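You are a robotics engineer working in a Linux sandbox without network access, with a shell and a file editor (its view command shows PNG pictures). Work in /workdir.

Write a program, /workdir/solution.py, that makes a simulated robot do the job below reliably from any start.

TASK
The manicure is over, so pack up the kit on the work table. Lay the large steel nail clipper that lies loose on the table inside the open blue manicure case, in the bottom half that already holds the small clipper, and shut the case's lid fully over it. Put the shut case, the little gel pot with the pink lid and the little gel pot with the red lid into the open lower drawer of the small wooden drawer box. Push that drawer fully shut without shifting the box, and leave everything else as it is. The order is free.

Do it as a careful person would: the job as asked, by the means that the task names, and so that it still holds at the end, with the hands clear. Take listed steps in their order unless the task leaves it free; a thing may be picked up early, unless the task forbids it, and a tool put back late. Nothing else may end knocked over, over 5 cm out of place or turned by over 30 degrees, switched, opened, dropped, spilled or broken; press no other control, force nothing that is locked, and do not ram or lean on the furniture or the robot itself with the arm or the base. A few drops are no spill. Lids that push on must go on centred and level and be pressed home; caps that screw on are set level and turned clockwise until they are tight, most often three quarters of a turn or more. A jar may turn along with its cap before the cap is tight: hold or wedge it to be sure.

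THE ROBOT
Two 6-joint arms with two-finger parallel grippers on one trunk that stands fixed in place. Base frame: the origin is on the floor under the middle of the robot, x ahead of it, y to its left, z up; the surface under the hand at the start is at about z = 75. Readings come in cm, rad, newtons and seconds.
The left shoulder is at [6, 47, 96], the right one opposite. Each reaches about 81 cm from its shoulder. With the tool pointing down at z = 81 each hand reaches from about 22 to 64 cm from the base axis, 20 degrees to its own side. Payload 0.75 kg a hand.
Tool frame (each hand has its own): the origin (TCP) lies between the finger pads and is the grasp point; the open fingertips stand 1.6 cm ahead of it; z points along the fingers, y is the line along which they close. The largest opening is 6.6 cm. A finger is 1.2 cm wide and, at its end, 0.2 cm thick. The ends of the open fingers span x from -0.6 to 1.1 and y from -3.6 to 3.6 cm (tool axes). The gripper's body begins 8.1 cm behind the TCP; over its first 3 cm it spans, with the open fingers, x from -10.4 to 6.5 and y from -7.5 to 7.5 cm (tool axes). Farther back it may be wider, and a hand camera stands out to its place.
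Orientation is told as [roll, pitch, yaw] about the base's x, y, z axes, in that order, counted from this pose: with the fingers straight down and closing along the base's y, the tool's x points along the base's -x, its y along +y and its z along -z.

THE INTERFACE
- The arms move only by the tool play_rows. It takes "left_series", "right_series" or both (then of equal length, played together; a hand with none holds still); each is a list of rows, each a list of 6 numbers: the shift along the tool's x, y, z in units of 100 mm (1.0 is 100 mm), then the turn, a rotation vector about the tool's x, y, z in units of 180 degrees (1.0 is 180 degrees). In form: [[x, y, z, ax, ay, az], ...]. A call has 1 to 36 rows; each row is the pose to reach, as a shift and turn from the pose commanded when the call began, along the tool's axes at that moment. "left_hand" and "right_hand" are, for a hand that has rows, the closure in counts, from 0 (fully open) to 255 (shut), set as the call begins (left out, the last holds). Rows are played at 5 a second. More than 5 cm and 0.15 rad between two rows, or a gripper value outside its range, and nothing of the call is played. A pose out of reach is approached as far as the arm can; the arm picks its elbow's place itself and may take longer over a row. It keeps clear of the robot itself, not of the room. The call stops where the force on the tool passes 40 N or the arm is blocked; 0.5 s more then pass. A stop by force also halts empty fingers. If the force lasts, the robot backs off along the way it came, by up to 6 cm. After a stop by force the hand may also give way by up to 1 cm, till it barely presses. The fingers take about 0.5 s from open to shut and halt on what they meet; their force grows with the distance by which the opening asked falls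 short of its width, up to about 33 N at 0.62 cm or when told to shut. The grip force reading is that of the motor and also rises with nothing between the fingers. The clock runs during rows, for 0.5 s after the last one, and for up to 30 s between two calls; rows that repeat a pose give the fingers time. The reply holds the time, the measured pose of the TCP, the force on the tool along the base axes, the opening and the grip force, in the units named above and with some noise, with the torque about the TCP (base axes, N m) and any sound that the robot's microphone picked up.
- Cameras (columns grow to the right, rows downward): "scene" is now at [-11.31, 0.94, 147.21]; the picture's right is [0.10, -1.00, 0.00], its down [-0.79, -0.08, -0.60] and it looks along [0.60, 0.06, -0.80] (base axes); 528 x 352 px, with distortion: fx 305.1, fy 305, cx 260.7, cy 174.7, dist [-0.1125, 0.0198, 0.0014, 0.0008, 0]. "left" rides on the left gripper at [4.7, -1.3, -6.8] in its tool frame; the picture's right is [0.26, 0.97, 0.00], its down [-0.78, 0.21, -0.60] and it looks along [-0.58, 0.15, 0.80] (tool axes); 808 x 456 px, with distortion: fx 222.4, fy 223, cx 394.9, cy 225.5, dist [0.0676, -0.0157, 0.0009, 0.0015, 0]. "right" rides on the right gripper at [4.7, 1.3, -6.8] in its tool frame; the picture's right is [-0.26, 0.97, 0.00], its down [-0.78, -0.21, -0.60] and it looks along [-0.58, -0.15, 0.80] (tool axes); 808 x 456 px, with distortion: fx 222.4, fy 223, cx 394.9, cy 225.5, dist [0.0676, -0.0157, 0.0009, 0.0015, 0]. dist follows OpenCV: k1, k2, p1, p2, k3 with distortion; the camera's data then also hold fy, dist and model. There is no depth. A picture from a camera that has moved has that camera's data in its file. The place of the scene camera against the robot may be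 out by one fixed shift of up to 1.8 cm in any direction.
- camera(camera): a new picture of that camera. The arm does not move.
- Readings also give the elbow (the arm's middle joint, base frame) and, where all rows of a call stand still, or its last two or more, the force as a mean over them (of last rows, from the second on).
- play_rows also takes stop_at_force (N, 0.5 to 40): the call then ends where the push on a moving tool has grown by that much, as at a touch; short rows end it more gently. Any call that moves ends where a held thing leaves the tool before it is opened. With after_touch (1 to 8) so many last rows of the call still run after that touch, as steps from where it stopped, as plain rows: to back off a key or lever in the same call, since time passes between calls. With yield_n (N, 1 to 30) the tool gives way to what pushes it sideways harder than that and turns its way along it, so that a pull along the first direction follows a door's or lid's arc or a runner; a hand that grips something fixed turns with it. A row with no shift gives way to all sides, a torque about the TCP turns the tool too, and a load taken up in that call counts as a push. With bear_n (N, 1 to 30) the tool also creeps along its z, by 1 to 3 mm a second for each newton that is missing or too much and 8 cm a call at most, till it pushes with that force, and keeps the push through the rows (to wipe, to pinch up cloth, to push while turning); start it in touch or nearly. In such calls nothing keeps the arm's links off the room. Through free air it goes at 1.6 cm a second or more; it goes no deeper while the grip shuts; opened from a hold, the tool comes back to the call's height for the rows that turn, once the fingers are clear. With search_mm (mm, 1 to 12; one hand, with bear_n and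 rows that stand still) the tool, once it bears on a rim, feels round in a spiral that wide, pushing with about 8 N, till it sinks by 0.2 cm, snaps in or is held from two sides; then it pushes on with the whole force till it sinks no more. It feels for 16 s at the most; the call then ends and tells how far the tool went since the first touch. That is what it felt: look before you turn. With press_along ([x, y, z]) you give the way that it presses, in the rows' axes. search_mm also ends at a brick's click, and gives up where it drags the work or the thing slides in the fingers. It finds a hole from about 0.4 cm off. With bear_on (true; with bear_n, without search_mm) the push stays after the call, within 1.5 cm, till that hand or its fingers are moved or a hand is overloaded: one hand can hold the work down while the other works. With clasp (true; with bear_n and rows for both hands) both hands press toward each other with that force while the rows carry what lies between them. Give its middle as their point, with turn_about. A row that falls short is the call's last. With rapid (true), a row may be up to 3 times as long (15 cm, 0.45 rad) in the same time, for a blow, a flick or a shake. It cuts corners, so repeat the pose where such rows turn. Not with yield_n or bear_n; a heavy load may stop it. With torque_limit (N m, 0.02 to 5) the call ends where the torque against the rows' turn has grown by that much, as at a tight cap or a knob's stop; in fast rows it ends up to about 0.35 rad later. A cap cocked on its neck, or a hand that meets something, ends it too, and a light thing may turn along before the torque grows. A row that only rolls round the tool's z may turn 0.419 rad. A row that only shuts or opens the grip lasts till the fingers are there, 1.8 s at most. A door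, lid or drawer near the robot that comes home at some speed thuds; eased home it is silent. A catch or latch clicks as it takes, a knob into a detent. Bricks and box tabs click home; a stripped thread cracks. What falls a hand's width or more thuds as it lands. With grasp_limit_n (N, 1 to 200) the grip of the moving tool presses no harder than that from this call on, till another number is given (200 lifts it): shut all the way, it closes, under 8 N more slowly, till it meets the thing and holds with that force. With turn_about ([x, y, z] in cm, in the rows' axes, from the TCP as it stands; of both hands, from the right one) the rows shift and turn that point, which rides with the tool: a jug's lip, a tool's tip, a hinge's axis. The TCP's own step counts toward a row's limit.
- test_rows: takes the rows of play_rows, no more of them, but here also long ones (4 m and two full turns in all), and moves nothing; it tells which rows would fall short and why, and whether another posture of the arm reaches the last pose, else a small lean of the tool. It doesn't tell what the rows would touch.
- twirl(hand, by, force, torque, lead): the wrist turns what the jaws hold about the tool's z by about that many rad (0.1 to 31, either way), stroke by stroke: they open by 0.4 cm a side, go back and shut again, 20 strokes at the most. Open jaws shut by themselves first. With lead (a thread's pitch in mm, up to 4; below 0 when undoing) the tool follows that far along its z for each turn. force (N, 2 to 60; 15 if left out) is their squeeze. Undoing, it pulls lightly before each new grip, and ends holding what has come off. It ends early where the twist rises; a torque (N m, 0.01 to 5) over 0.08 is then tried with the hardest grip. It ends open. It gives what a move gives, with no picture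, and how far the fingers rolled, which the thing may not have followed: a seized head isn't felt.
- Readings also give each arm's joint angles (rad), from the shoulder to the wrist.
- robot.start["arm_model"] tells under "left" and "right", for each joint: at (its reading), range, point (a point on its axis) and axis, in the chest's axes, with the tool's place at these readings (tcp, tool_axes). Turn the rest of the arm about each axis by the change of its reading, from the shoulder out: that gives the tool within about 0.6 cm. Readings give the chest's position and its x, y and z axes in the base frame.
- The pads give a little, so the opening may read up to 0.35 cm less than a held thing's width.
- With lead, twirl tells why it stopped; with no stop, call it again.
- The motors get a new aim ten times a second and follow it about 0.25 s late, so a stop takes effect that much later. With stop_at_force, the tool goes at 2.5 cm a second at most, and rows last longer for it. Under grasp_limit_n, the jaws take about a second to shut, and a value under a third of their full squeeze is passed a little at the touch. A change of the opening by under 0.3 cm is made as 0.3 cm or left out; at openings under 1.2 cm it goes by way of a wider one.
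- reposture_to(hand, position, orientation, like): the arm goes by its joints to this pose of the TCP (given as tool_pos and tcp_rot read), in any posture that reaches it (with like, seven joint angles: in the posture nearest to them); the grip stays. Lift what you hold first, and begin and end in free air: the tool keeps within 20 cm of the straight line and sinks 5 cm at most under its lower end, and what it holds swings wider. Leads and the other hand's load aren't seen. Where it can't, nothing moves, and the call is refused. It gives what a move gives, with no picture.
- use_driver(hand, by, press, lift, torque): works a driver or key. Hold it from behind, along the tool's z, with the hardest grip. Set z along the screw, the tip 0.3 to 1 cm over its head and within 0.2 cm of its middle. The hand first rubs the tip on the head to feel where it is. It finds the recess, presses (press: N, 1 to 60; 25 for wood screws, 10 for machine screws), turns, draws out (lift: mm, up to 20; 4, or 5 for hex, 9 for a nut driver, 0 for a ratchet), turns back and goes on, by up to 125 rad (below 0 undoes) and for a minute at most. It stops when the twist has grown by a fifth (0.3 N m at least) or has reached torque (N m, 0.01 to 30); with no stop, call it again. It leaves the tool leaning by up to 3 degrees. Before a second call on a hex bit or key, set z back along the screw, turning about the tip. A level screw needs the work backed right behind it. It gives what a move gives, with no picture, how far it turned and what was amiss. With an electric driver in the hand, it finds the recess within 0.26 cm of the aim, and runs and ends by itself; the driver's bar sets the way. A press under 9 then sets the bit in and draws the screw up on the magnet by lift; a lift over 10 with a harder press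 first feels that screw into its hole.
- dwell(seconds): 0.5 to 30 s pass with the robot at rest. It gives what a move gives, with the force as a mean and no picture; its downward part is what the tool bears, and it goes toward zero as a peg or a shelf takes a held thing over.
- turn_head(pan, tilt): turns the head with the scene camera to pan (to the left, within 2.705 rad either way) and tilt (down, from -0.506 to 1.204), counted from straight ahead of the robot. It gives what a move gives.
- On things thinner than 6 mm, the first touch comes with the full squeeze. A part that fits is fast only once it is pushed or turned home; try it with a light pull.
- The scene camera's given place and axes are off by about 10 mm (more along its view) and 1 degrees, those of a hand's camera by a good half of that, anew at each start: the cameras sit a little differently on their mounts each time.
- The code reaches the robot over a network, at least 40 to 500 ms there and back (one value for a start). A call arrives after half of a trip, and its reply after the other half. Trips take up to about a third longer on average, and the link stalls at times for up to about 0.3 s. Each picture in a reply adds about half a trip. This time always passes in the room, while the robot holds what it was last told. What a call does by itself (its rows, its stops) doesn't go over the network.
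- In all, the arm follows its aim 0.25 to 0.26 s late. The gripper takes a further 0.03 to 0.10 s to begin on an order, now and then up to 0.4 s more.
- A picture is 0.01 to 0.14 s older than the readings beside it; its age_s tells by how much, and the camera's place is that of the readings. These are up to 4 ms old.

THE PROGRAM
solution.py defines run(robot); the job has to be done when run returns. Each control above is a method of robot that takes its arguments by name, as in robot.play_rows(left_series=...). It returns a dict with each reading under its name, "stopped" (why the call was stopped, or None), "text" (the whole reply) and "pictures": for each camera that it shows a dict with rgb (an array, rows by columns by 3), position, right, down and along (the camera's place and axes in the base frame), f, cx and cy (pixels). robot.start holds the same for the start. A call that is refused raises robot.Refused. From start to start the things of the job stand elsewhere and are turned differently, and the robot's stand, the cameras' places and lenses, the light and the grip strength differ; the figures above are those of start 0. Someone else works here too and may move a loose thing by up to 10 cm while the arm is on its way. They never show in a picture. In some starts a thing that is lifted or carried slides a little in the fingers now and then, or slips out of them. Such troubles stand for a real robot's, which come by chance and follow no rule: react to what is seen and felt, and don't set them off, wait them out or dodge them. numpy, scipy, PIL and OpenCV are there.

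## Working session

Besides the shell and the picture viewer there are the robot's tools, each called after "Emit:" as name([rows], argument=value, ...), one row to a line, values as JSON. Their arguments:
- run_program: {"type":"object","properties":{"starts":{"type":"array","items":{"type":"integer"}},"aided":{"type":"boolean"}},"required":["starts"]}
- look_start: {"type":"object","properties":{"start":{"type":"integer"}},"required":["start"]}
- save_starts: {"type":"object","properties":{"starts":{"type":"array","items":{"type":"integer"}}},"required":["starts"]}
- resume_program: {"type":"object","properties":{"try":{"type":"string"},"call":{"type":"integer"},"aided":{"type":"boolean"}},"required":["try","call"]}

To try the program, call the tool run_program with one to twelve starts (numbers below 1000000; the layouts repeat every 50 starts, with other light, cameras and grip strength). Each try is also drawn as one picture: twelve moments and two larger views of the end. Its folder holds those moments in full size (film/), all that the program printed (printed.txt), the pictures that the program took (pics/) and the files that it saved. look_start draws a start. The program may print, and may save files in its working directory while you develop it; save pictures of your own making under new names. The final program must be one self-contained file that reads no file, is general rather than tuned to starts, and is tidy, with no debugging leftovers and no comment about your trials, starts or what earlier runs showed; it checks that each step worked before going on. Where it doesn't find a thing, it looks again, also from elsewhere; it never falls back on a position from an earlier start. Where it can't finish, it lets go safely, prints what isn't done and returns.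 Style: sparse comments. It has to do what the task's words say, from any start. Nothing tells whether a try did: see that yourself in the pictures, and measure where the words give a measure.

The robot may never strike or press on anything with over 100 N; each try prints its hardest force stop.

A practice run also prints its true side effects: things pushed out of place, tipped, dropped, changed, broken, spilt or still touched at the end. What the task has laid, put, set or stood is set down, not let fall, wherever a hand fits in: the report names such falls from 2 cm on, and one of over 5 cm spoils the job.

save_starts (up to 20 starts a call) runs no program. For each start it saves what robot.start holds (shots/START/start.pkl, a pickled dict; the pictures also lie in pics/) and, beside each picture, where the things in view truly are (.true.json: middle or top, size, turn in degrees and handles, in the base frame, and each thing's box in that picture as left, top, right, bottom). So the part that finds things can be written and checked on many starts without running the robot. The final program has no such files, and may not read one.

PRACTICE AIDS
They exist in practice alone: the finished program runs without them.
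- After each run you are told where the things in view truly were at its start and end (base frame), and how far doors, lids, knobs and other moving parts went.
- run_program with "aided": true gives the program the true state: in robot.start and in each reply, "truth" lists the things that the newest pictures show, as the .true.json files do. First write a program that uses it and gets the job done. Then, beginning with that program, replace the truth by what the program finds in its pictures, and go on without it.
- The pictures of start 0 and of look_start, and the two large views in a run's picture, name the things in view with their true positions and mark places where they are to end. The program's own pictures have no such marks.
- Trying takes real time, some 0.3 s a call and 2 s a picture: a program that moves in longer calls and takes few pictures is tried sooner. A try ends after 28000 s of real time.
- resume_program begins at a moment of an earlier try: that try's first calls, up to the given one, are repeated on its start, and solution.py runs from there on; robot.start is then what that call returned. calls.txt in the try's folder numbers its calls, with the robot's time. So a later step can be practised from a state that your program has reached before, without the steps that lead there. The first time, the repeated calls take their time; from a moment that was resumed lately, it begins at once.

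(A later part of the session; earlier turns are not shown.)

```bash
cd /workdir; cat runs/030_start215/calls.txt | cut -c1-170 | head -150
```

```text
1 1.4 s turn_head
2 3.1 s reposture_to
3 3.3 s camera
4 5.7 s reposture_to
5 5.9 s camera
6 6.4 s camera
7 7.5 s camera
8 10.9 s play_rows
9 11.2 s camera
10 16.6 s play_rows
11 20.9 s play_rows
12 21.1 s camera
13 26.2 s play_rows
14 26.5 s camera
15 29.0 s play_rows
16 29.3 s camera
17 35.6 s play_rows
18 35.9 s camera
19 37.9 s play_rows
20 39.5 s play_rows
21 41.4 s play_rows
22 47.0 s play_rows
23 48.9 s play_rows
24 50.7 s play_rows
25 57.7 s play_rows
26 58.0 s camera
27 61.6 s play_rows
28 61.9 s camera
29 64.6 s play_rows
30 64.8 s camera
31 66.4 s play_rows
32 67.5 s play_rows
33 68.5 s play_rows
34 69.7 s play_rows
35 70.6 s play_rows
36 71.8 s play_rows
37 73.0 s play_rows
38 74.6 s play_rows
39 75.9 s play_rows
40 76.9 s play_rows
41 78.0 s play_rows
42 78.9 s play_rows
43 80.7 s play_rows
44 81.7 s play_rows
45 83.5 s play_rows
46 86.0 s play_rows
47 90.8 s play_rows
48 91.0 s camera
49 93.6 s play_rows
50 94.8 s play_rows
51 95.9 s play_rows
52 96.9 s play_rows
53 97.9 s play_rows
54 99.0 s play_rows
55 100.6 s play_rows
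56 102.0 s play_rows
57 104.1 s play_rows
58 105.5 s play_rows
59 112.1 s play_rows
60 112.3 s camera
61 119.8 s play_rows
62 121.6 s play_rows
63 126.7 s play_rows
64 127.9 s play_rows
65 129.3 s play_rows
66 130.8 s play_rows
67 137.4 s play_rows
68 137.7 s camera
69 139.2 s play_rows
70 139.6 s camera
71 148.3 s play_rows
72 148.5 s camera
73 150.3 s play_rows
74 150.5 s camera
75 152.6 s play_rows
76 154.4 s play_rows
77 155.6 s play_rows
78 161.6 s play_rows
79 161.9 s camera
80 163.0 s play_rows
81 164.2 s play_rows
82 165.2 s play_rows
83 166.1 s play_rows
84 167.1 s play_rows
85 168.2 s play_rows
86 170.0 s play_rows
87 171.3 s play_rows
88 173.5 s play_rows
89 174.5 s play_rows
90 178.7 s play_rows
91 182.9 s play_rows
92 183.2 s camera
93 187.5 s play_rows
94 187.8 s camera
95 192.0 s play_rows
96 192.5 s camera
97 193.8 s play_rows
98 194.1 s camera
99 195.2 s play_rows
100 197.1 s play_rows
101 198.9 s play_rows
102 201.7 s play_rows
103 203.5 s play_rows
104 204.8 s play_rows
105 206.8 s play_rows
106 208.7 s play_rows
107 209.0 s camera
108 213.3 s play_rows
109 213.5 s camera
110 218.0 s play_rows
111 218.2 s camera
112 219.8 s play_rows
113 220.8 s play_rows
114 221.0 s camera
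115 223.2 s play_rows
116 225.1 s play_rows
117 227.5 s play_rows
118 231.5 s play_rows
119 231.7 s camera
120 232.8 s play_rows
121 235.2 s play_rows
122 236.3 s play_rows
123 237.3 s play_rows
124 238.4 s play_rows
125 239.6 s play_rows
126 241.2 s play_rows
127 242.6 s play_rows
128 244.5 s play_rows
129 246.1 s play_rows
130 246.5 s camera
131 253.7 s play_rows
132 254.0 s camera
133 257.8 s play_rows
134 258.0 s camera
135 262.0 s play_rows
136 262.2 s camera
137 264.0 s play_rows
138 265.7 s play_rows
139 267.5 s play_rows
140 269.9 s play_rows
141 276.7 s play_rows
142 276.9 s camera
143 279.2 s play_rows
144 281.6 s play_rows
145 282.8 s play_rows
146 283.8 s play_rows
147 285.0 s play_rows
148 286.0 s play_rows
149 287.1 s play_rows
150 288.9 s play_rows
```

```bash
cd /workdir; cat dev/ver.py; for d in runs/030_*; do echo $d $(ls $d/pics | grep png | sed 's/.png//; s/_left/L/; s/_right/R/; s/_scene/S/' | tr '\n' ' '); done; cat dev/src/90_job.py 2>/dev/null | head -150; ls dev dev/src
```

```text
"""Montage of the deciding pictures of unaided runs."""
import sys,glob,re,cv2,numpy as np
for d in sorted(glob.glob(f'/workdir/runs/{sys.argv[1]}*'))[:1]:
    print(d); import os; print(os.listdir(d)); print(sorted(os.listdir(d+'/pics'))[:80]); print(open(d+'/calls.txt').read()[:600])
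runs/030_start204 000L 000R 000S 003L 006R 007S 008S 010L 014R 017S 019R 022R 045R 061R 074R 078L 082L 086L 088L 096L 111L 114L 116L 118L 126L 137L 140L 142L 149L 162L 173L 183L
runs/030_start208 000L 000R 000S 003L 005R 006S 007S 009L 013R 016S 018R 021R 042R 056R 068R 070R 072R 075R 082R 098L 102L 104L 106L 113L 126L 128L 131L 133L 140L 154L 156L 159L 167L 180L 194L 207L
runs/030_start212 000L 000R 000S 003L 005R 006S 007S 009L 013R 016S 018R 021R 043R 057R 068R 070R 073R 075R 081R 096L 100L 102L 104L 111L 124L 126L 128L 131L 138L 151L 154L 156L 163L 177L 189L 200L
runs/030_start215 000L 000R 000S 003L 006R 007S 008S 010L 014R 017S 019R 022R 033R 035R 038R 060R 075R 086R 088R 091R 093R 099R 114L 116L 118L 121L 131L 133L 136L 139L 145L 157L 159L 162L 164L 171L 184L 186L 189L 195L 210L 224L 236L
runs/030_start220 000L 000R 000S 003L 005R 007S 008S 010L 014R 017S 019R 022R 038R 041R 043R 064R 079R 090R 092R 095R 097R 103R 118L 121L 123L 125L 131L 144L 146L 148L 150L 158L 167L 169L 171L 178L 190L 201L 216L
runs/030_start224 000L 000R 000S 003L 005R 007S 008S 010L 014R 017S 019R 022R 024R 027R 030R 040R 043R 046R 068R 084R 096R 098R 101R 103R 109R 123L 125L 127L 130L 136L 148L 151L 153L 155L 162L 175L 177L 179L 186L 197L 210L 222L
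runs/030_start227 000L 000R 000S 003L 005R 006S 007S 009L 013R 016S 018R 021R 024R 034R 037R 040R 061R 076R 087R 089R 091R 094R 100R 115L 118L 120L 122L 129L 141L 144L 146L 148L 156L 170L 172L 175L 181L 195L 206L 217L 228L
runs/030_start231 000L 000R 000S 003L 005R 006S 007S 009L 013R 016S 018R 021R 037R 040R 042R 063R 078R 088R 091R 093R 095R 101R 117L 121L 123L 130L 136L 148L 151L 153L 155L 162L 176L 178L 181L 187L 200L 211L 222L 231L
runs/030_start235 000L 000R 000S 003L 005R 006S 007S 009L 013R 016S 019R 022R 024R 047R 063R 075R 077R 079R 082R 091R 106L 110L 112L 114L 120L 133L 136L 138L 140L 147L 161L 163L 165L 172L 185L 196L 211L
runs/030_start240 000L 000R 000S 003L 005R 006S 007S 009L 014R 017S 019R 021R 043R 059R 071R 075L 078L 080L 082L 089L 100L 102L 105L 107L 115L 127L 129L 132L 139L 151L 162L 171L
runs/030_start244 000L 000R 000S 003L 006R 007S 008S 010L 014R 017S 019R 022R 046R 063R 075R 077R 080R 082R 088R 104L 107L 109L 112L 118L 128L 130L 133S 135L 138L 140L 143L 151L 163L 166L 168L 175L 187L 200L 210L
runs/030_start246 000L 000R 000S 003L 006R 007S 008S 010L 014R 017S 019R 022R 042R 058R 068R 070R 072R 075R 082R 098L 101L 103L 105L 111L 123L 125L 128L 130L 138L 150L 153L 155L 162L 175L 187L 198L
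class Job:
    def __init__(self, robot):
        self.robot = robot
        self.left, self.right = self.arms = Arm(robot, "left"), Arm(robot, "right")
        self.room = Room()
        self.search = Search(robot, self.room, self.arms)
        self.kit = Kit(self.room, self.search, self.left, self.right)
        self.stowage = Stowage(self.room, self.search, self.left, self.right)
        self.closer = Closer(self.room, self.left)

    def prepare(self):
        self.robot.turn_head(pan=-0.1, tilt=0.92)
        for arm in self.arms:
            arm.reposture(PARKED[arm.side])
            pictures = []
            for shift in ([0, 0, 0], [-2, 10 * arm.sign, -4], [-4, 18 * arm.sign, -8]):
                if pictures:
                    arm.move((PARKED[arm.side][0] + shift, pointing(0.0, -0.25)))
                pictures.append(arm.picture())
                arm.mount, quality = find_mount(pictures, arm.sign)
                if quality > 0.85:
                    break
        scene = self.search.scene()
        self.room.edge = table_edge(scene)
        self.room.case = next(iter(self.search.case_hints(scene, TABLE_LOW, TABLE_HIGH)), None)
        self.search.drawer(self.left)
        self.room.pots = self.search.loose_pots(scene, TABLE_LOW, TABLE_HIGH)
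        self.search.park(self.left)
        return True

    def let_go(self):
        """Put back whatever is still held and lift the hands clear."""
        for arm in self.arms:
            with suppress(Trouble):
                if arm.holds():
                    self.room.travel(arm, raised(arm.load.origin, 2.5))
                    arm.touch_down(arm.load.origin)
            with suppress(Trouble):
                if arm.holds() or arm.pose()[0][2] < CRUISE - 1:
                    release(arm, max(arm.opening(), 0.0) + 1.2)
            arm.load = None

    def pursue(self, advance, tries):
        """Repeat a step, each time from a fresh look, till it tells that its aim is reached."""
        for _ in range(tries):
            try:
                if advance():
                    return
            except Lost:
                raise
            except Trouble as trouble:
                print(f"Trying again: {trouble}.")
                self.let_go()
        raise Lost("too many attempts have failed")


def run(robot):
    job = Job(robot)
    steps = [("finding the drawer", job.prepare), ("packing and shutting the case", job.kit.advance),
             ("putting the case into the drawer", job.stowage.advance_case),
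             ("putting the pots into the drawer", job.stowage.advance_pots), ("shutting the drawer", job.closer.advance)]
    for index, (_, advance) in enumerate(steps):
        try:
            job.pursue(advance, 14)
        except Exception as trouble:
            print(f"Not done: {', '.join(name for name, _ in steps[index:])} ({trouble}).")
            break
    job.let_go()
    for arm in job.arms:
        with suppress(Trouble):
            job.search.park(arm)
dev:
_all.py
a.png
b.png
base0.py
build.sh
e1.py
e2.py
e3.py
e4.py
ed.py
err.pkl
final_a.py
front.pkl
harness.py
lay.py
lib.py
m0.png
m12.png
m24.png
m36.png
m48.png
mkfront.py
mont.py
rep.py
show.py
src
t1.py
t10.py
t11.py
t12.py
t13.py
t14.py
t15.py
t16.py
t16_after.txt
t16_before.txt
t17.py
t18.py
t19.py
t2.py
t20.py
t21.py
t22.py
t23.py
t24.py
t25.py
t26.py
t3.py
t30.py
t31.py
t32.py
t33.py
t4.py
t40.py
t41.py
t42.py
t43.py
t44.py
t44b.py
t45.py
t46.py
t47.py
t5.py
t6.py
t7.py
t8.py
t9.py
ver.py
views.py
vis0.py
x1.py
x2.py
x3.py
x4.py
x5.py
x6.py
x7.py

dev/src:
10_base.py
20_arm.py
30_view.py
40_case.py
50_small.py
55_drawer.py
57_pot.py
60_room.py
70_search.py
80_kit.py
85_stow.py
88_shut.py
90_job.py
```

```bash
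cd /workdir; cat > dev/ver.py <<'E'
"""Montage of the deciding pictures of unaided runs."""
import sys,glob,re,cv2,numpy as np,os
def pics(d):
    out=[]
    for f in sorted(glob.glob(d+'/pics/*.png')):
        n,c=os.path.basename(f)[:-4].split('_'); out.append((int(n),c,f))
    return out
def tile(f,label,w=404):
    im=cv2.imread(f); im=cv2.resize(im,(w,int(w*456/808)),interpolation=cv2.INTER_AREA)
    cv2.putText(im,label,(3,14),0,0.5,(0,255,255),1); return im
if __name__=='__main__':
    d=glob.glob(f'/workdir/runs/{sys.argv[1]}')[0]
    P=[p for p in pics(d) if int(sys.argv[2])<=p[0]<=int(sys.argv[3])]
    T=[tile(f,f'{n}{c[0]}') for n,c,f in P]
    while len(T)%4: T.append(T[0]*0)
    cv2.imwrite('/workdir/dev/a.png',np.vstack([np.hstack(T[i:i+4]) for i in range(0,len(T),4)]))
E
python3 dev/ver.py 030_start215 33 236
```

```text
(no output)
```

View /workdir/dev/a.png

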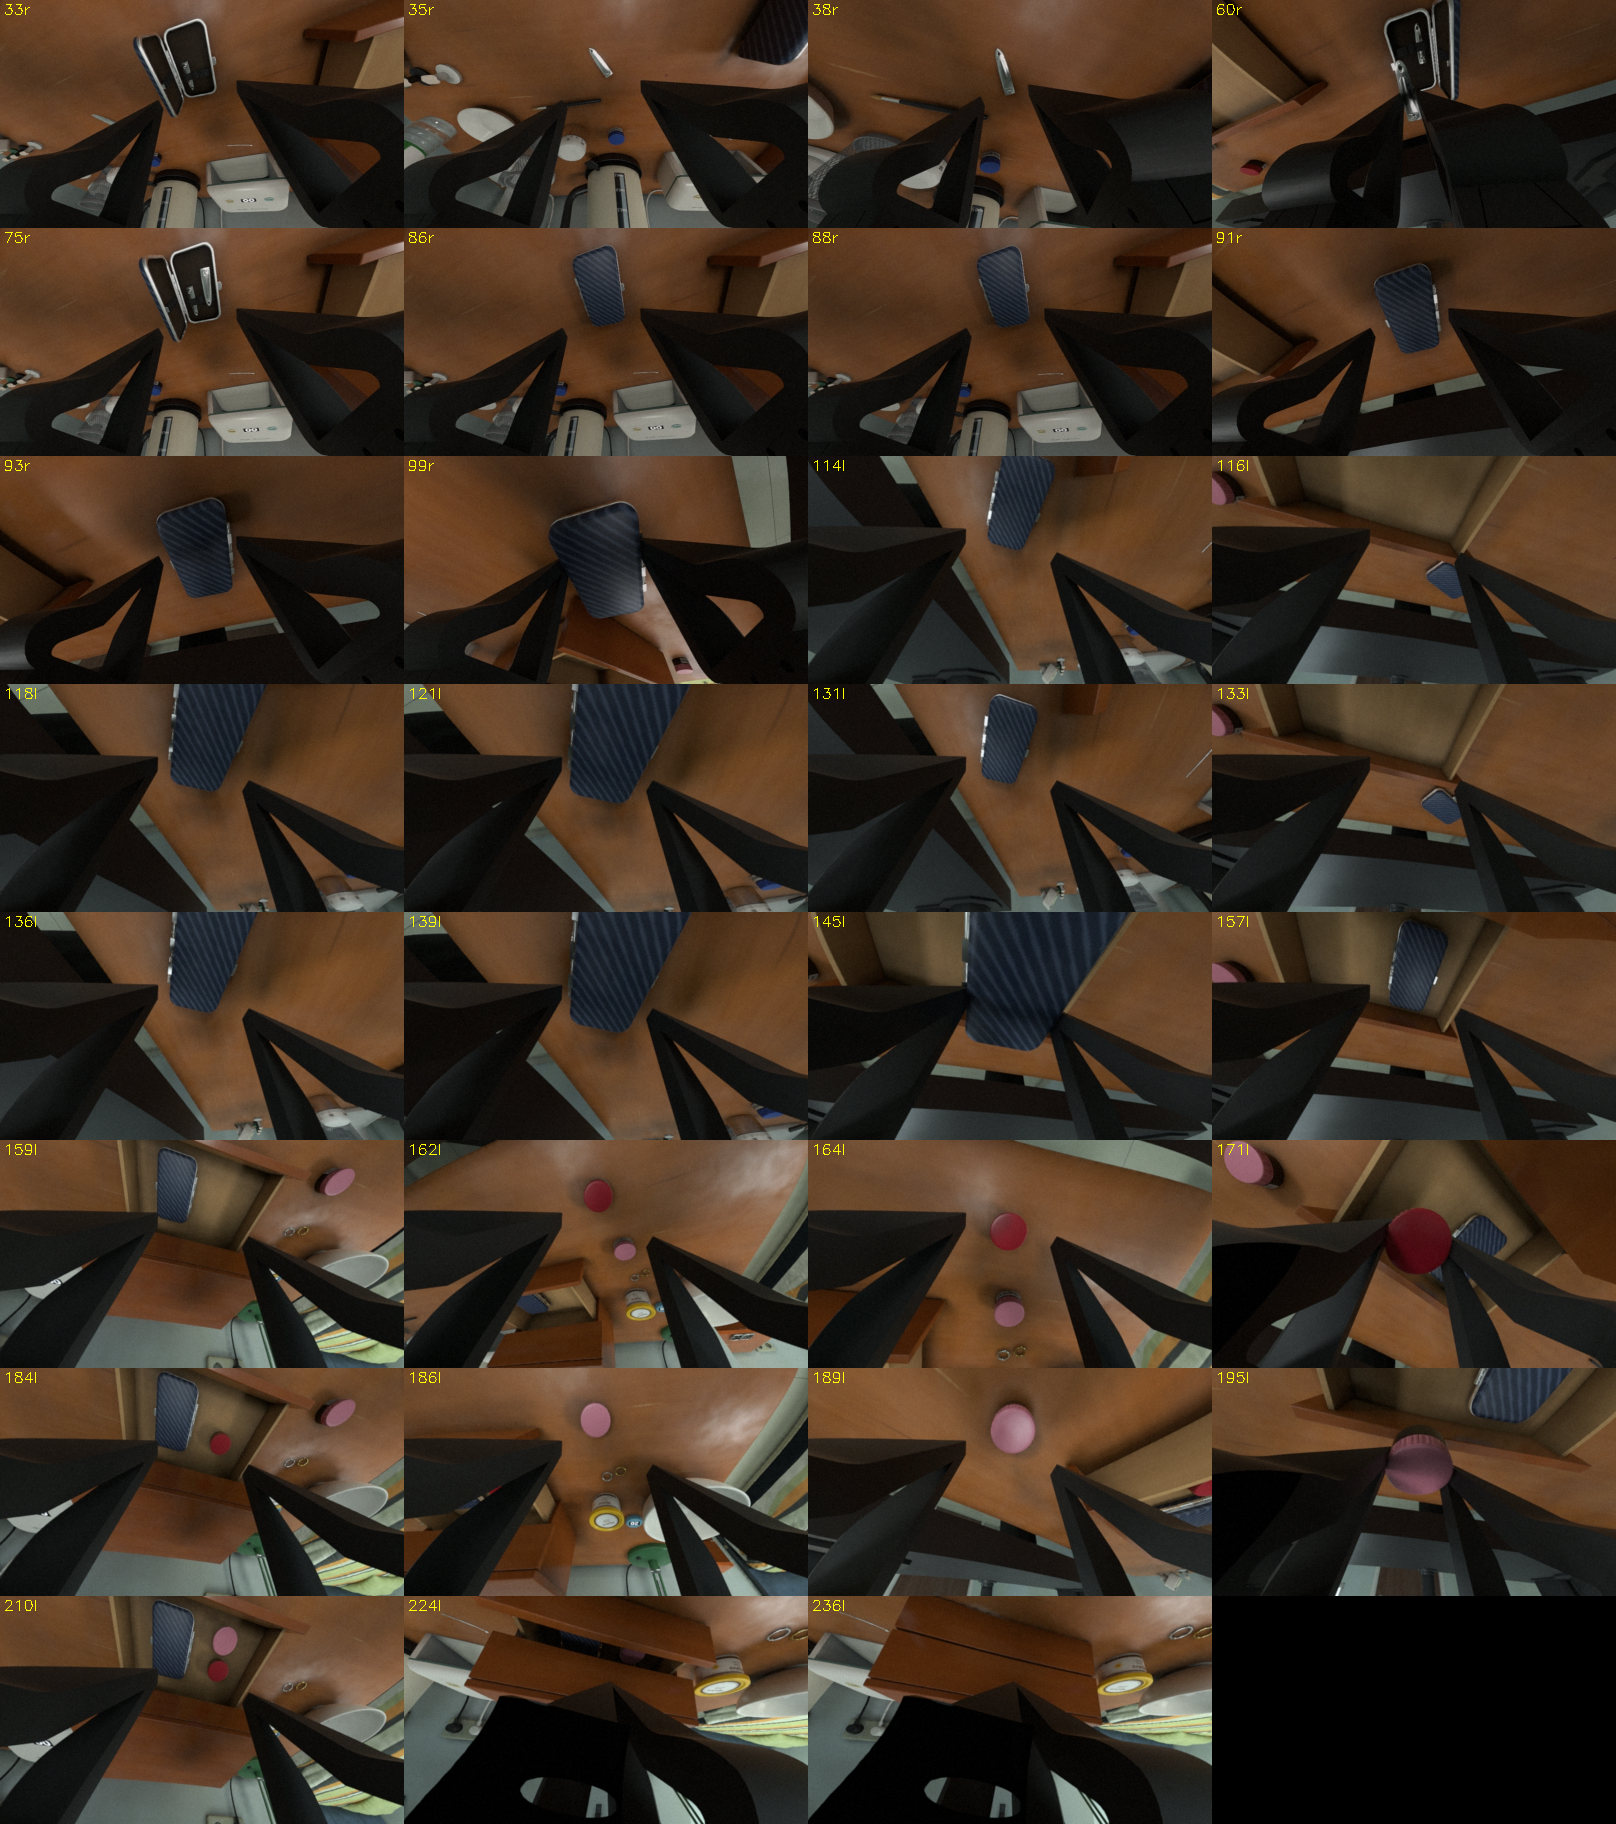

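```bash
cd /workdir; cat > dev/ver2.py <<'E'
import sys,glob,cv2,numpy as np,json
from ver import pics,tile
rows=[]
ds=sorted(glob.glob(f'/workdir/runs/{sys.argv[1]}_*'))
def crop(f,label,box):
    im=cv2.imread(f)[box[1]:box[3],box[0]:box[2]]
    im=np.clip((im/255.)**0.75*255,0,255).astype(np.uint8)
    im=cv2.resize(im,(int(im.shape[1]*200/im.shape[0]),200),interpolation=cv2.INTER_AREA)
    cv2.putText(im,label,(3,14),0,0.5,(0,255,255),1); return im
def share(f,lo,hi):
    h=cv2.cvtColor(cv2.imread(f),cv2.COLOR_BGR2HSV); return cv2.inRange(h,lo,hi).mean()
for d in ds:
    P=pics(d); s=d.split('start')[1]
    R=[p for p in P if p[1]=='right']; L=[p for p in P if p[1]=='left']
    gaps=[i for i in range(1,len(R)) if R[i][0]-R[i-1][0]>=19]
    k=gaps[0]+1
    gl=[i for i in range(1,len(L)) if L[i][0]-L[i-1][0]<=8]
    j=gl[-1]+1
    rows.append(np.hstack([crop(R[k][2],f'{s} {R[k][0]}R',(230,0,560,280)),crop(R[k+1][2],f'{R[k+1][0]}R',(230,0,560,280)),
       crop(L[j][2],f'{L[j][0]}L',(180,0,620,260)),crop(L[-1][2],f'{L[-1][0]}L',(150,0,650,300))]))
if len(rows)%2: rows.append(rows[0]*0)
h=len(rows)//2
cv2.imwrite('/workdir/dev/a.png',np.vstack(rows[:h])); cv2.imwrite('/workdir/dev/b.png',np.vstack(rows[h:]))
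E
cd dev; python3 ver2.py 030
```

```text
(no output)
```

View /workdir/dev/a.png

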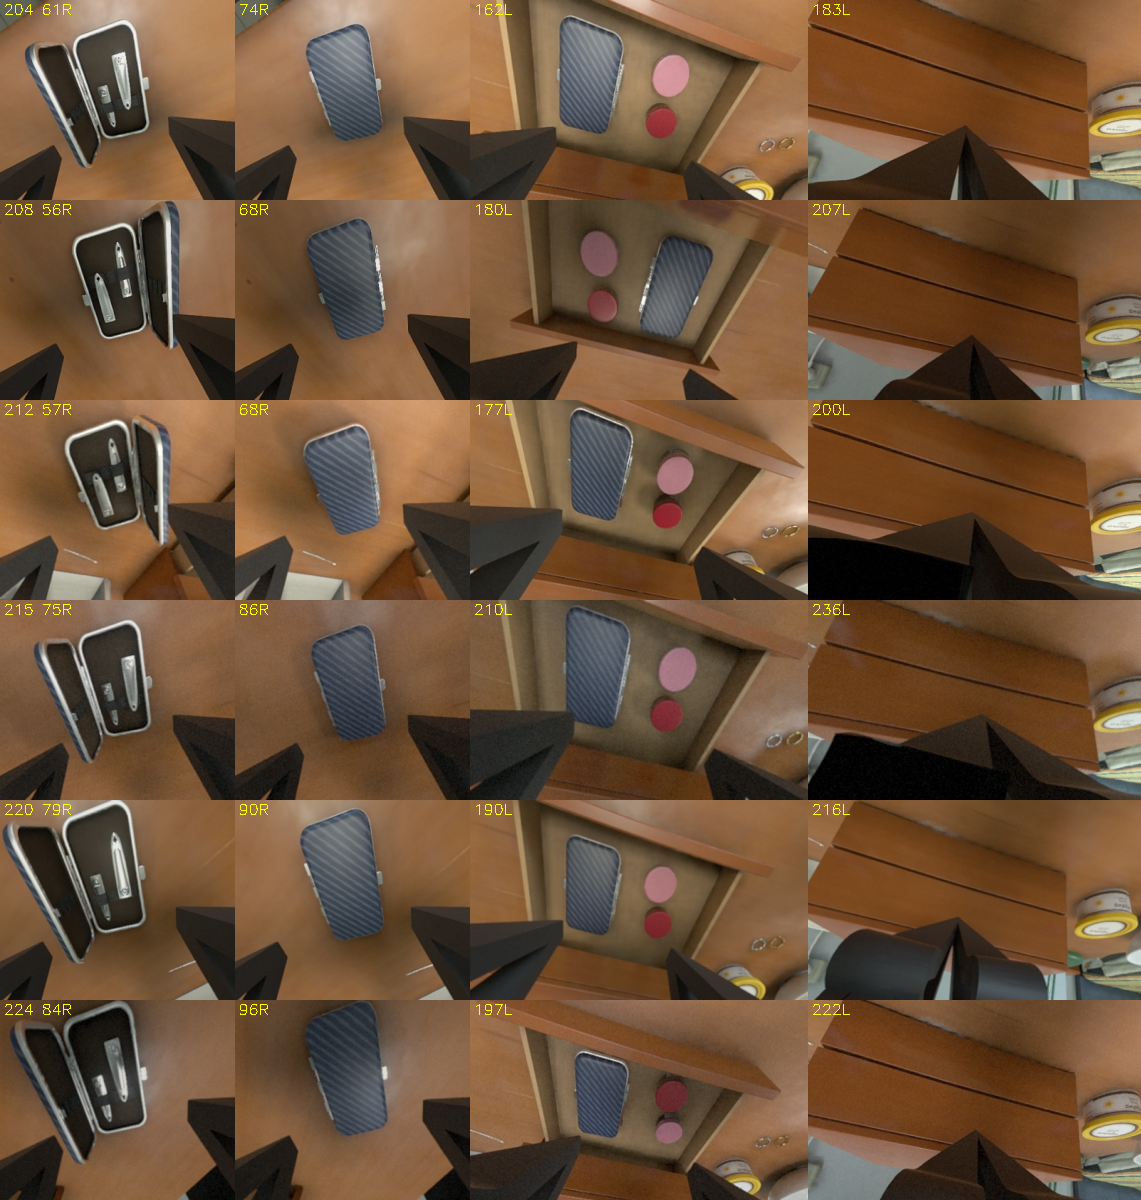

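View /workdir/dev/b.png

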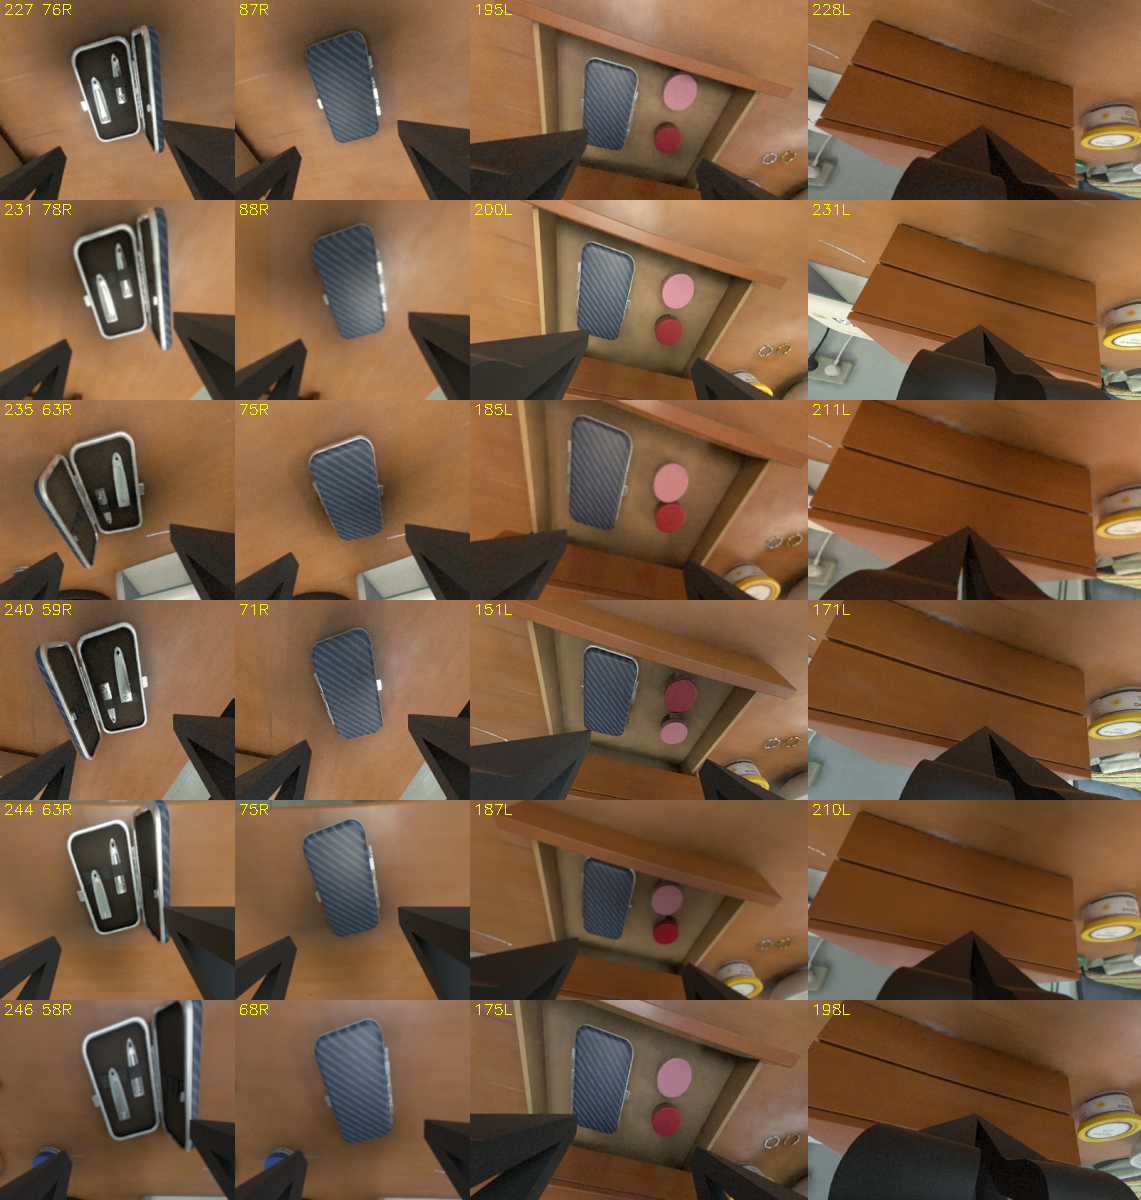

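Emit:
run_program(starts=[1001,1002,1003,1005,1006,1007,1009,1010,1011,1013,1014,1016])

```text
start 1001: the program ran to its end; ended at 389 s after 199 calls; force stops 0; side effects: none; picture: runs/031_start1001/film.png
truly, at the start (base frame, cm): large nail clipper middle [44.0, -33.6, 75.1], turned 159.0 degrees; manicure case middle [43.8, -10.9, 75.7], turned 32.0 degrees; blue manicure case lid middle [41.5, -7.3, 79.1], turned to 92.3 degrees (shut 0.0, open 180.0); inside of the drawer box lower drawer top [44.8, 15.0, 76.6], turned -90.0 degrees; pink gel pot middle [37.0, 37.0, 76.0], turned -90.0 degrees; red gel pot middle [27.0, 35.0, 76.0], turned -90.0 degrees; drawer box lower drawer middle [44.5, 15.0, 77.8], slid to 14.0 (shut 0.0, open 14.5); blue set small nail clipper lever middle [42.2, -10.3, 75.8], turned to -0.0 degrees (shut 0.0, open 174.0); blue set small clipper elastic middle [41.8, -10.5, 75.7], slid to 0.24 (shut 0.0, open 0.6); blue set small nail clipper jaw middle [42.1, -10.3, 75.7], turned to -0.0 degrees (shut 0.0, open 2.0); blue set spare elastic middle [42.5, -11.6, 75.5], slid to -0.0 (shut 0.0, open 0.6); blue set large clipper elastic middle [43.3, -12.8, 75.6], slid to -0.0 (shut 0.0, open 0.6); drawer box upper drawer middle [58.5, 15.0, 84.4], slid to 0.0 (shut 0.0, open 14.5); blue case clasp button middle [45.5, -13.6, 76.2], slid to -0.0 (shut 0.0, open 0.2); pink gel pot lid middle [37.0, 37.0, 76.9], turned -90.0 degrees; small drawer box middle [61.0, 15.0, 82.1], turned -90.0 degrees
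truly, at the end (base frame, cm): drawer box lower drawer middle [58.5, 15.0, 77.8], slid to 0.0 (shut 0.0, open 14.5); gold ring middle [46.0, 40.7, 75.2], turned -90.0 degrees; gel brush middle [47.3, -45.1, 75.4], turned -86.0 degrees; silver ring middle [47.1, 38.1, 75.2], turned -90.0 degrees; lid middle [54.5, 37.5, 79.8], turned -70.0 degrees; dial middle [56.0, -45.0, 79.8], turned to 0.0 degrees (shut 0.0, open 355.0); practice nail on a white stand middle [40.0, -63.0, 76.6], turned -90.0 degrees; night light switch middle [33.6, -70.0, 81.4], turned to -10.0 degrees (shut -10.0, open 10.0); body butter jar middle [54.5, 37.5, 77.5], turned -70.0 degrees; soak bowl middle [52.5, 51.5, 78.4], turned -90.0 degrees; kitchen timer middle [56.0, -45.0, 76.7], turned -90.0 degrees; night light middle [33.2, -70.0, 77.3], turned -90.0 degrees; blue gel pot lid middle [56.5, -34.9, 76.9], turned -76.0 degrees; practice nail on a black stand middle [40.0, -68.0, 76.6], turned -90.0 degrees; blue gel pot middle [56.5, -34.9, 76.0], turned -76.0 degrees; trinket dish middle [51.0, -61.5, 76.2], turned -90.0 degrees
truly, parts that move: blue manicure case lid turns from 0 (shut) to 180 (open) degrees: 92.3 at the start, -0 to 92.5 on the way, 1 at the end; drawer box lower drawer slides from 0 (shut) to 145 (open) mm: 140 at the start, -0 to 140 on the way, 0 at the end; blue set small nail clipper lever turns from 0 (shut) to 174 (open) degrees: -0 at the start, -0 to -0 on the way, -0 at the end; blue set small clipper elastic slides from 0 (shut) to 6 (open) mm: 2.4 at the start, 2.4 to 2.4 on the way, 2.4 at the end; blue set small nail clipper jaw turns from 0 (shut) to 2 (open) degrees: -0 at the start, -0 to -0 on the way, -0 at the end; blue set spare elastic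 slides from 0 (shut) to 6 (open) mm: -0 at the start, -0 to -0 on the way, -0 at the end; blue set large clipper elastic slides from 0 (shut) to 6 (open) mm: -0 at the start, -0 to 2.1 on the way, 2 at the end; drawer box upper drawer slides from 0 (shut) to 145 (open) mm: 0 at the start, 0 to 0 on the way, 0 at the end
Trying again: the left arm was stopped: stopped in row 6 (left hand): the held thing left the tool; the commanded pose is now the measured one.

start 1002: the program ran to its end; ended at 336 s after 183 calls; force stops 0; side effects: none; picture: runs/031_start1002/film.png
truly, at the start (base frame, cm): large nail clipper middle [25.1, -23.0, 75.1], turned 47.0 degrees; manicure case middle [46.5, -15.4, 75.7], turned -175.0 degrees; blue manicure case lid middle [46.8, -19.5, 79.1], turned to 92.3 degrees (shut 0.0, open 180.0); inside of the drawer box lower drawer top [44.8, 20.0, 76.6], turned -90.0 degrees; pink gel pot middle [37.0, 42.0, 76.0], turned -90.0 degrees; red gel pot middle [27.0, 40.0, 76.0], turned -90.0 degrees; drawer box lower drawer middle [44.5, 20.0, 77.8], slid to 14.0 (shut 0.0, open 14.5); drawer box upper drawer middle [58.5, 20.0, 84.4], slid to 0.0 (shut 0.0, open 14.5); pink gel pot lid middle [37.0, 42.0, 76.9], turned -90.0 degrees; lid middle [54.5, 42.5, 79.8], turned -70.0 degrees; small drawer box middle [61.0, 20.0, 82.1], turned -90.0 degrees; silver ring middle [47.1, 43.1, 75.2], turned -90.0 degrees; red gel pot lid middle [27.0, 40.0, 76.9], turned -90.0 degrees; body butter jar middle [54.5, 42.5, 77.5], turned -70.0 degrees; gold ring middle [46.0, 45.7, 75.2], turned -90.0 degrees; blue set large nail clipper lever middle [25.5, -22.6, 75.4], turned to -0.0 degrees (shut 0.0, open 174.0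)
truly, at the end (base frame, cm): drawer box lower drawer middle [58.4, 20.0, 77.8], slid to 0.07 (shut 0.0, open 14.5); night light switch middle [33.6, -65.0, 81.4], turned to -10.0 degrees (shut -10.0, open 10.0); gel brush middle [47.3, -40.1, 75.4], turned -86.0 degrees; practice nail on a white stand middle [40.0, -58.0, 76.6], turned -90.0 degrees; gold ring middle [46.0, 45.7, 75.2], turned -90.0 degrees; silver ring middle [47.1, 43.1, 75.2], turned -90.0 degrees; night light middle [33.2, -65.0, 77.3], turned -90.0 degrees; dial middle [56.0, -40.0, 79.8], turned to 0.0 degrees (shut 0.0, open 355.0); lid middle [54.5, 42.5, 79.8], turned -70.0 degrees; practice nail on a black stand middle [40.0, -63.0, 76.6], turned -90.0 degrees; trinket dish middle [51.0, -56.5, 76.2], turned -90.0 degrees; kitchen timer middle [56.0, -40.0, 76.7], turned -90.0 degrees; body butter jar middle [54.5, 42.5, 77.5], turned -70.0 degrees; lid middle [51.0, -70.0, 96.0], turned -90.0 degrees; practice nail on a green stand middle [40.0, -68.0, 76.6], turned -90.0 degrees; brush pot middle [59.5, -48.5, 79.9], turned -90.0 degrees
truly, parts that move: blue manicure case lid turns from 0 (shut) to 180 (open) degrees: 92.3 at the start, -0 to 95.9 on the way, 1 at the end; drawer box lower drawer slides from 0 (shut) to 145 (open) mm: 140 at the start, 0.7 to 140.2 on the way, 0.7 at the end; drawer box upper drawer slides from 0 (shut) to 145 (open) mm: 0 at the start, 0 to 0 on the way, 0 at the end; blue set large nail clipper lever turns from 0 (shut) to 174 (open) degrees: -0 at the start, -0 to -0 on the way, -0 at the end; blue set large nail clipper jaw turns from 0 (shut) to 2 (open) degrees: -0 at the start, -0 to -0 on the way, -0 at the end; blue set large clipper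 elastic slides from 0 (shut) to 6 (open) mm: -0 at the start, -0 to 2.1 on the way, 2 at the end; night light switch turns from -10 (shut) to 10 (open) degrees: -10 at the start, -10 to -10 on the way, -10 at the end; blue case clasp button slides from 0 (shut) to 2 (open) mm: -0 at the start, -0 to -0 on the way, -0 at the end
Trying again: the right arm was stopped: stopped in row 28 (right hand): the held thing left the tool; the commanded pose is now the measured one.

start 1003: the program ran to its end; ended at 286 s after 171 calls; force stops 0; side effects: none; picture: runs/031_start1003/film.png
truly, at the start (base frame, cm): large nail clipper middle [33.3, -29.8, 75.1], turned 129.0 degrees; manicure case middle [45.6, -18.0, 75.7], turned 50.0 degrees; blue manicure case lid middle [42.4, -15.3, 79.1], turned to 92.3 degrees (shut 0.0, open 180.0); inside of the drawer box lower drawer top [49.8, 10.0, 76.6], turned -90.0 degrees; pink gel pot middle [42.0, 32.0, 76.0], turned -90.0 degrees; red gel pot middle [32.0, 30.0, 76.0], turned -90.0 degrees; drawer box lower drawer middle [49.5, 10.0, 77.8], slid to 14.0 (shut 0.0, open 14.5); blue set small nail clipper lever middle [43.9, -17.9, 75.8], turned to -0.0 degrees (shut 0.0, open 174.0); blue set small clipper elastic middle [43.6, -18.3, 75.7], slid to 0.24 (shut 0.0, open 0.6); blue set small nail clipper jaw middle [43.9, -18.0, 75.7], turned to -0.0 degrees (shut 0.0, open 2.0); small nail clipper middle [43.6, -18.4, 75.5], turned 50.0 degrees; blue set spare elastic middle [44.6, -19.1, 75.5], slid to -0.0 (shut 0.0, open 0.6); blue set large clipper elastic middle [45.7, -20.0, 75.6], slid to -0.0 (shut 0.0, open 0.6); blue case clasp button middle [48.0, -20.1, 76.2], slid to -0.0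 (shut 0.0, open 0.2); blue set large nail clipper lever middle [32.9, -29.3, 75.4], turned to -0.0 degrees (shut 0.0, open 174.0); blue set large nail clipper jaw middle [33.0, -29.4, 75.3], turned to -0.0 degrees (shut 0.0, open 2.0)
truly, at the end (base frame, cm): drawer box lower drawer middle [63.5, 10.0, 77.8], slid to 0.0 (shut 0.0, open 14.5); gold ring middle [51.0, 35.7, 75.2], turned -90.0 degrees; gel brush middle [52.3, -50.1, 75.4], turned -86.0 degrees; silver ring middle [52.1, 33.1, 75.2], turned -90.0 degrees; lid middle [59.5, 32.5, 79.8], turned -70.0 degrees; soak bowl middle [57.5, 46.5, 78.4], turned -90.0 degrees; dial middle [61.0, -50.0, 79.8], turned to 0.0 degrees (shut 0.0, open 355.0); practice nail on a white stand middle [45.0, -68.0, 76.6], turned -90.0 degrees; night light switch middle [38.5, -75.0, 81.4], turned to -10.0 degrees (shut -10.0, open 10.0); body butter jar middle [59.5, 32.5, 77.5], turned -70.0 degrees; blue gel pot lid middle [61.5, -39.9, 76.9], turned -76.0 degrees; kitchen timer middle [61.0, -50.0, 76.7], turned -90.0 degrees; blue gel pot middle [61.5, -39.9, 76.0], turned -76.0 degrees; night light middle [38.2, -75.0, 77.3], turned -90.0 degrees; practice nail on a black stand middle [45.0, -73.0, 76.6], turned -90.0 degrees; trinket dish middle [56.0, -66.5, 76.2], turned -90.0 degrees
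truly, parts that move: blue manicure case lid turns from 0 (shut) to 180 (open) degrees: 92.3 at the start, -0 to 92.9 on the way, 1 at the end; drawer box lower drawer slides from 0 (shut) to 145 (open) mm: 140 at the start, -0 to 140 on the way, 0 at the end; blue set small nail clipper lever turns from 0 (shut) to 174 (open) degrees: -0 at the start, -0 to -0 on the way, -0 at the end; blue set small clipper elastic slides from 0 (shut) to 6 (open) mm: 2.4 at the start, 2.4 to 2.4 on the way, 2.4 at the end; blue set small nail clipper jaw turns from 0 (shut) to 2 (open) degrees: -0 at the start, -0 to -0 on the way, -0 at the end; blue set spare elastic slides from 0 (shut) to 6 (open) mm: -0 at the start, -0 to -0 on the way, -0 at the end; blue set large clipper elastic slides from 0 (shut) to 6 (open) mm: -0 at the start, -0 to 2.2 on the way, 2 at the end; blue case clasp button slides from 0 (shut) to 2 (open) mm: -0 at the start, -0 to -0 on the way, -0 at the end

start 1005: the program ran to its end; ended at 299 s after 172 calls; force stops 0; side effects: none; picture: runs/031_start1005/film.png
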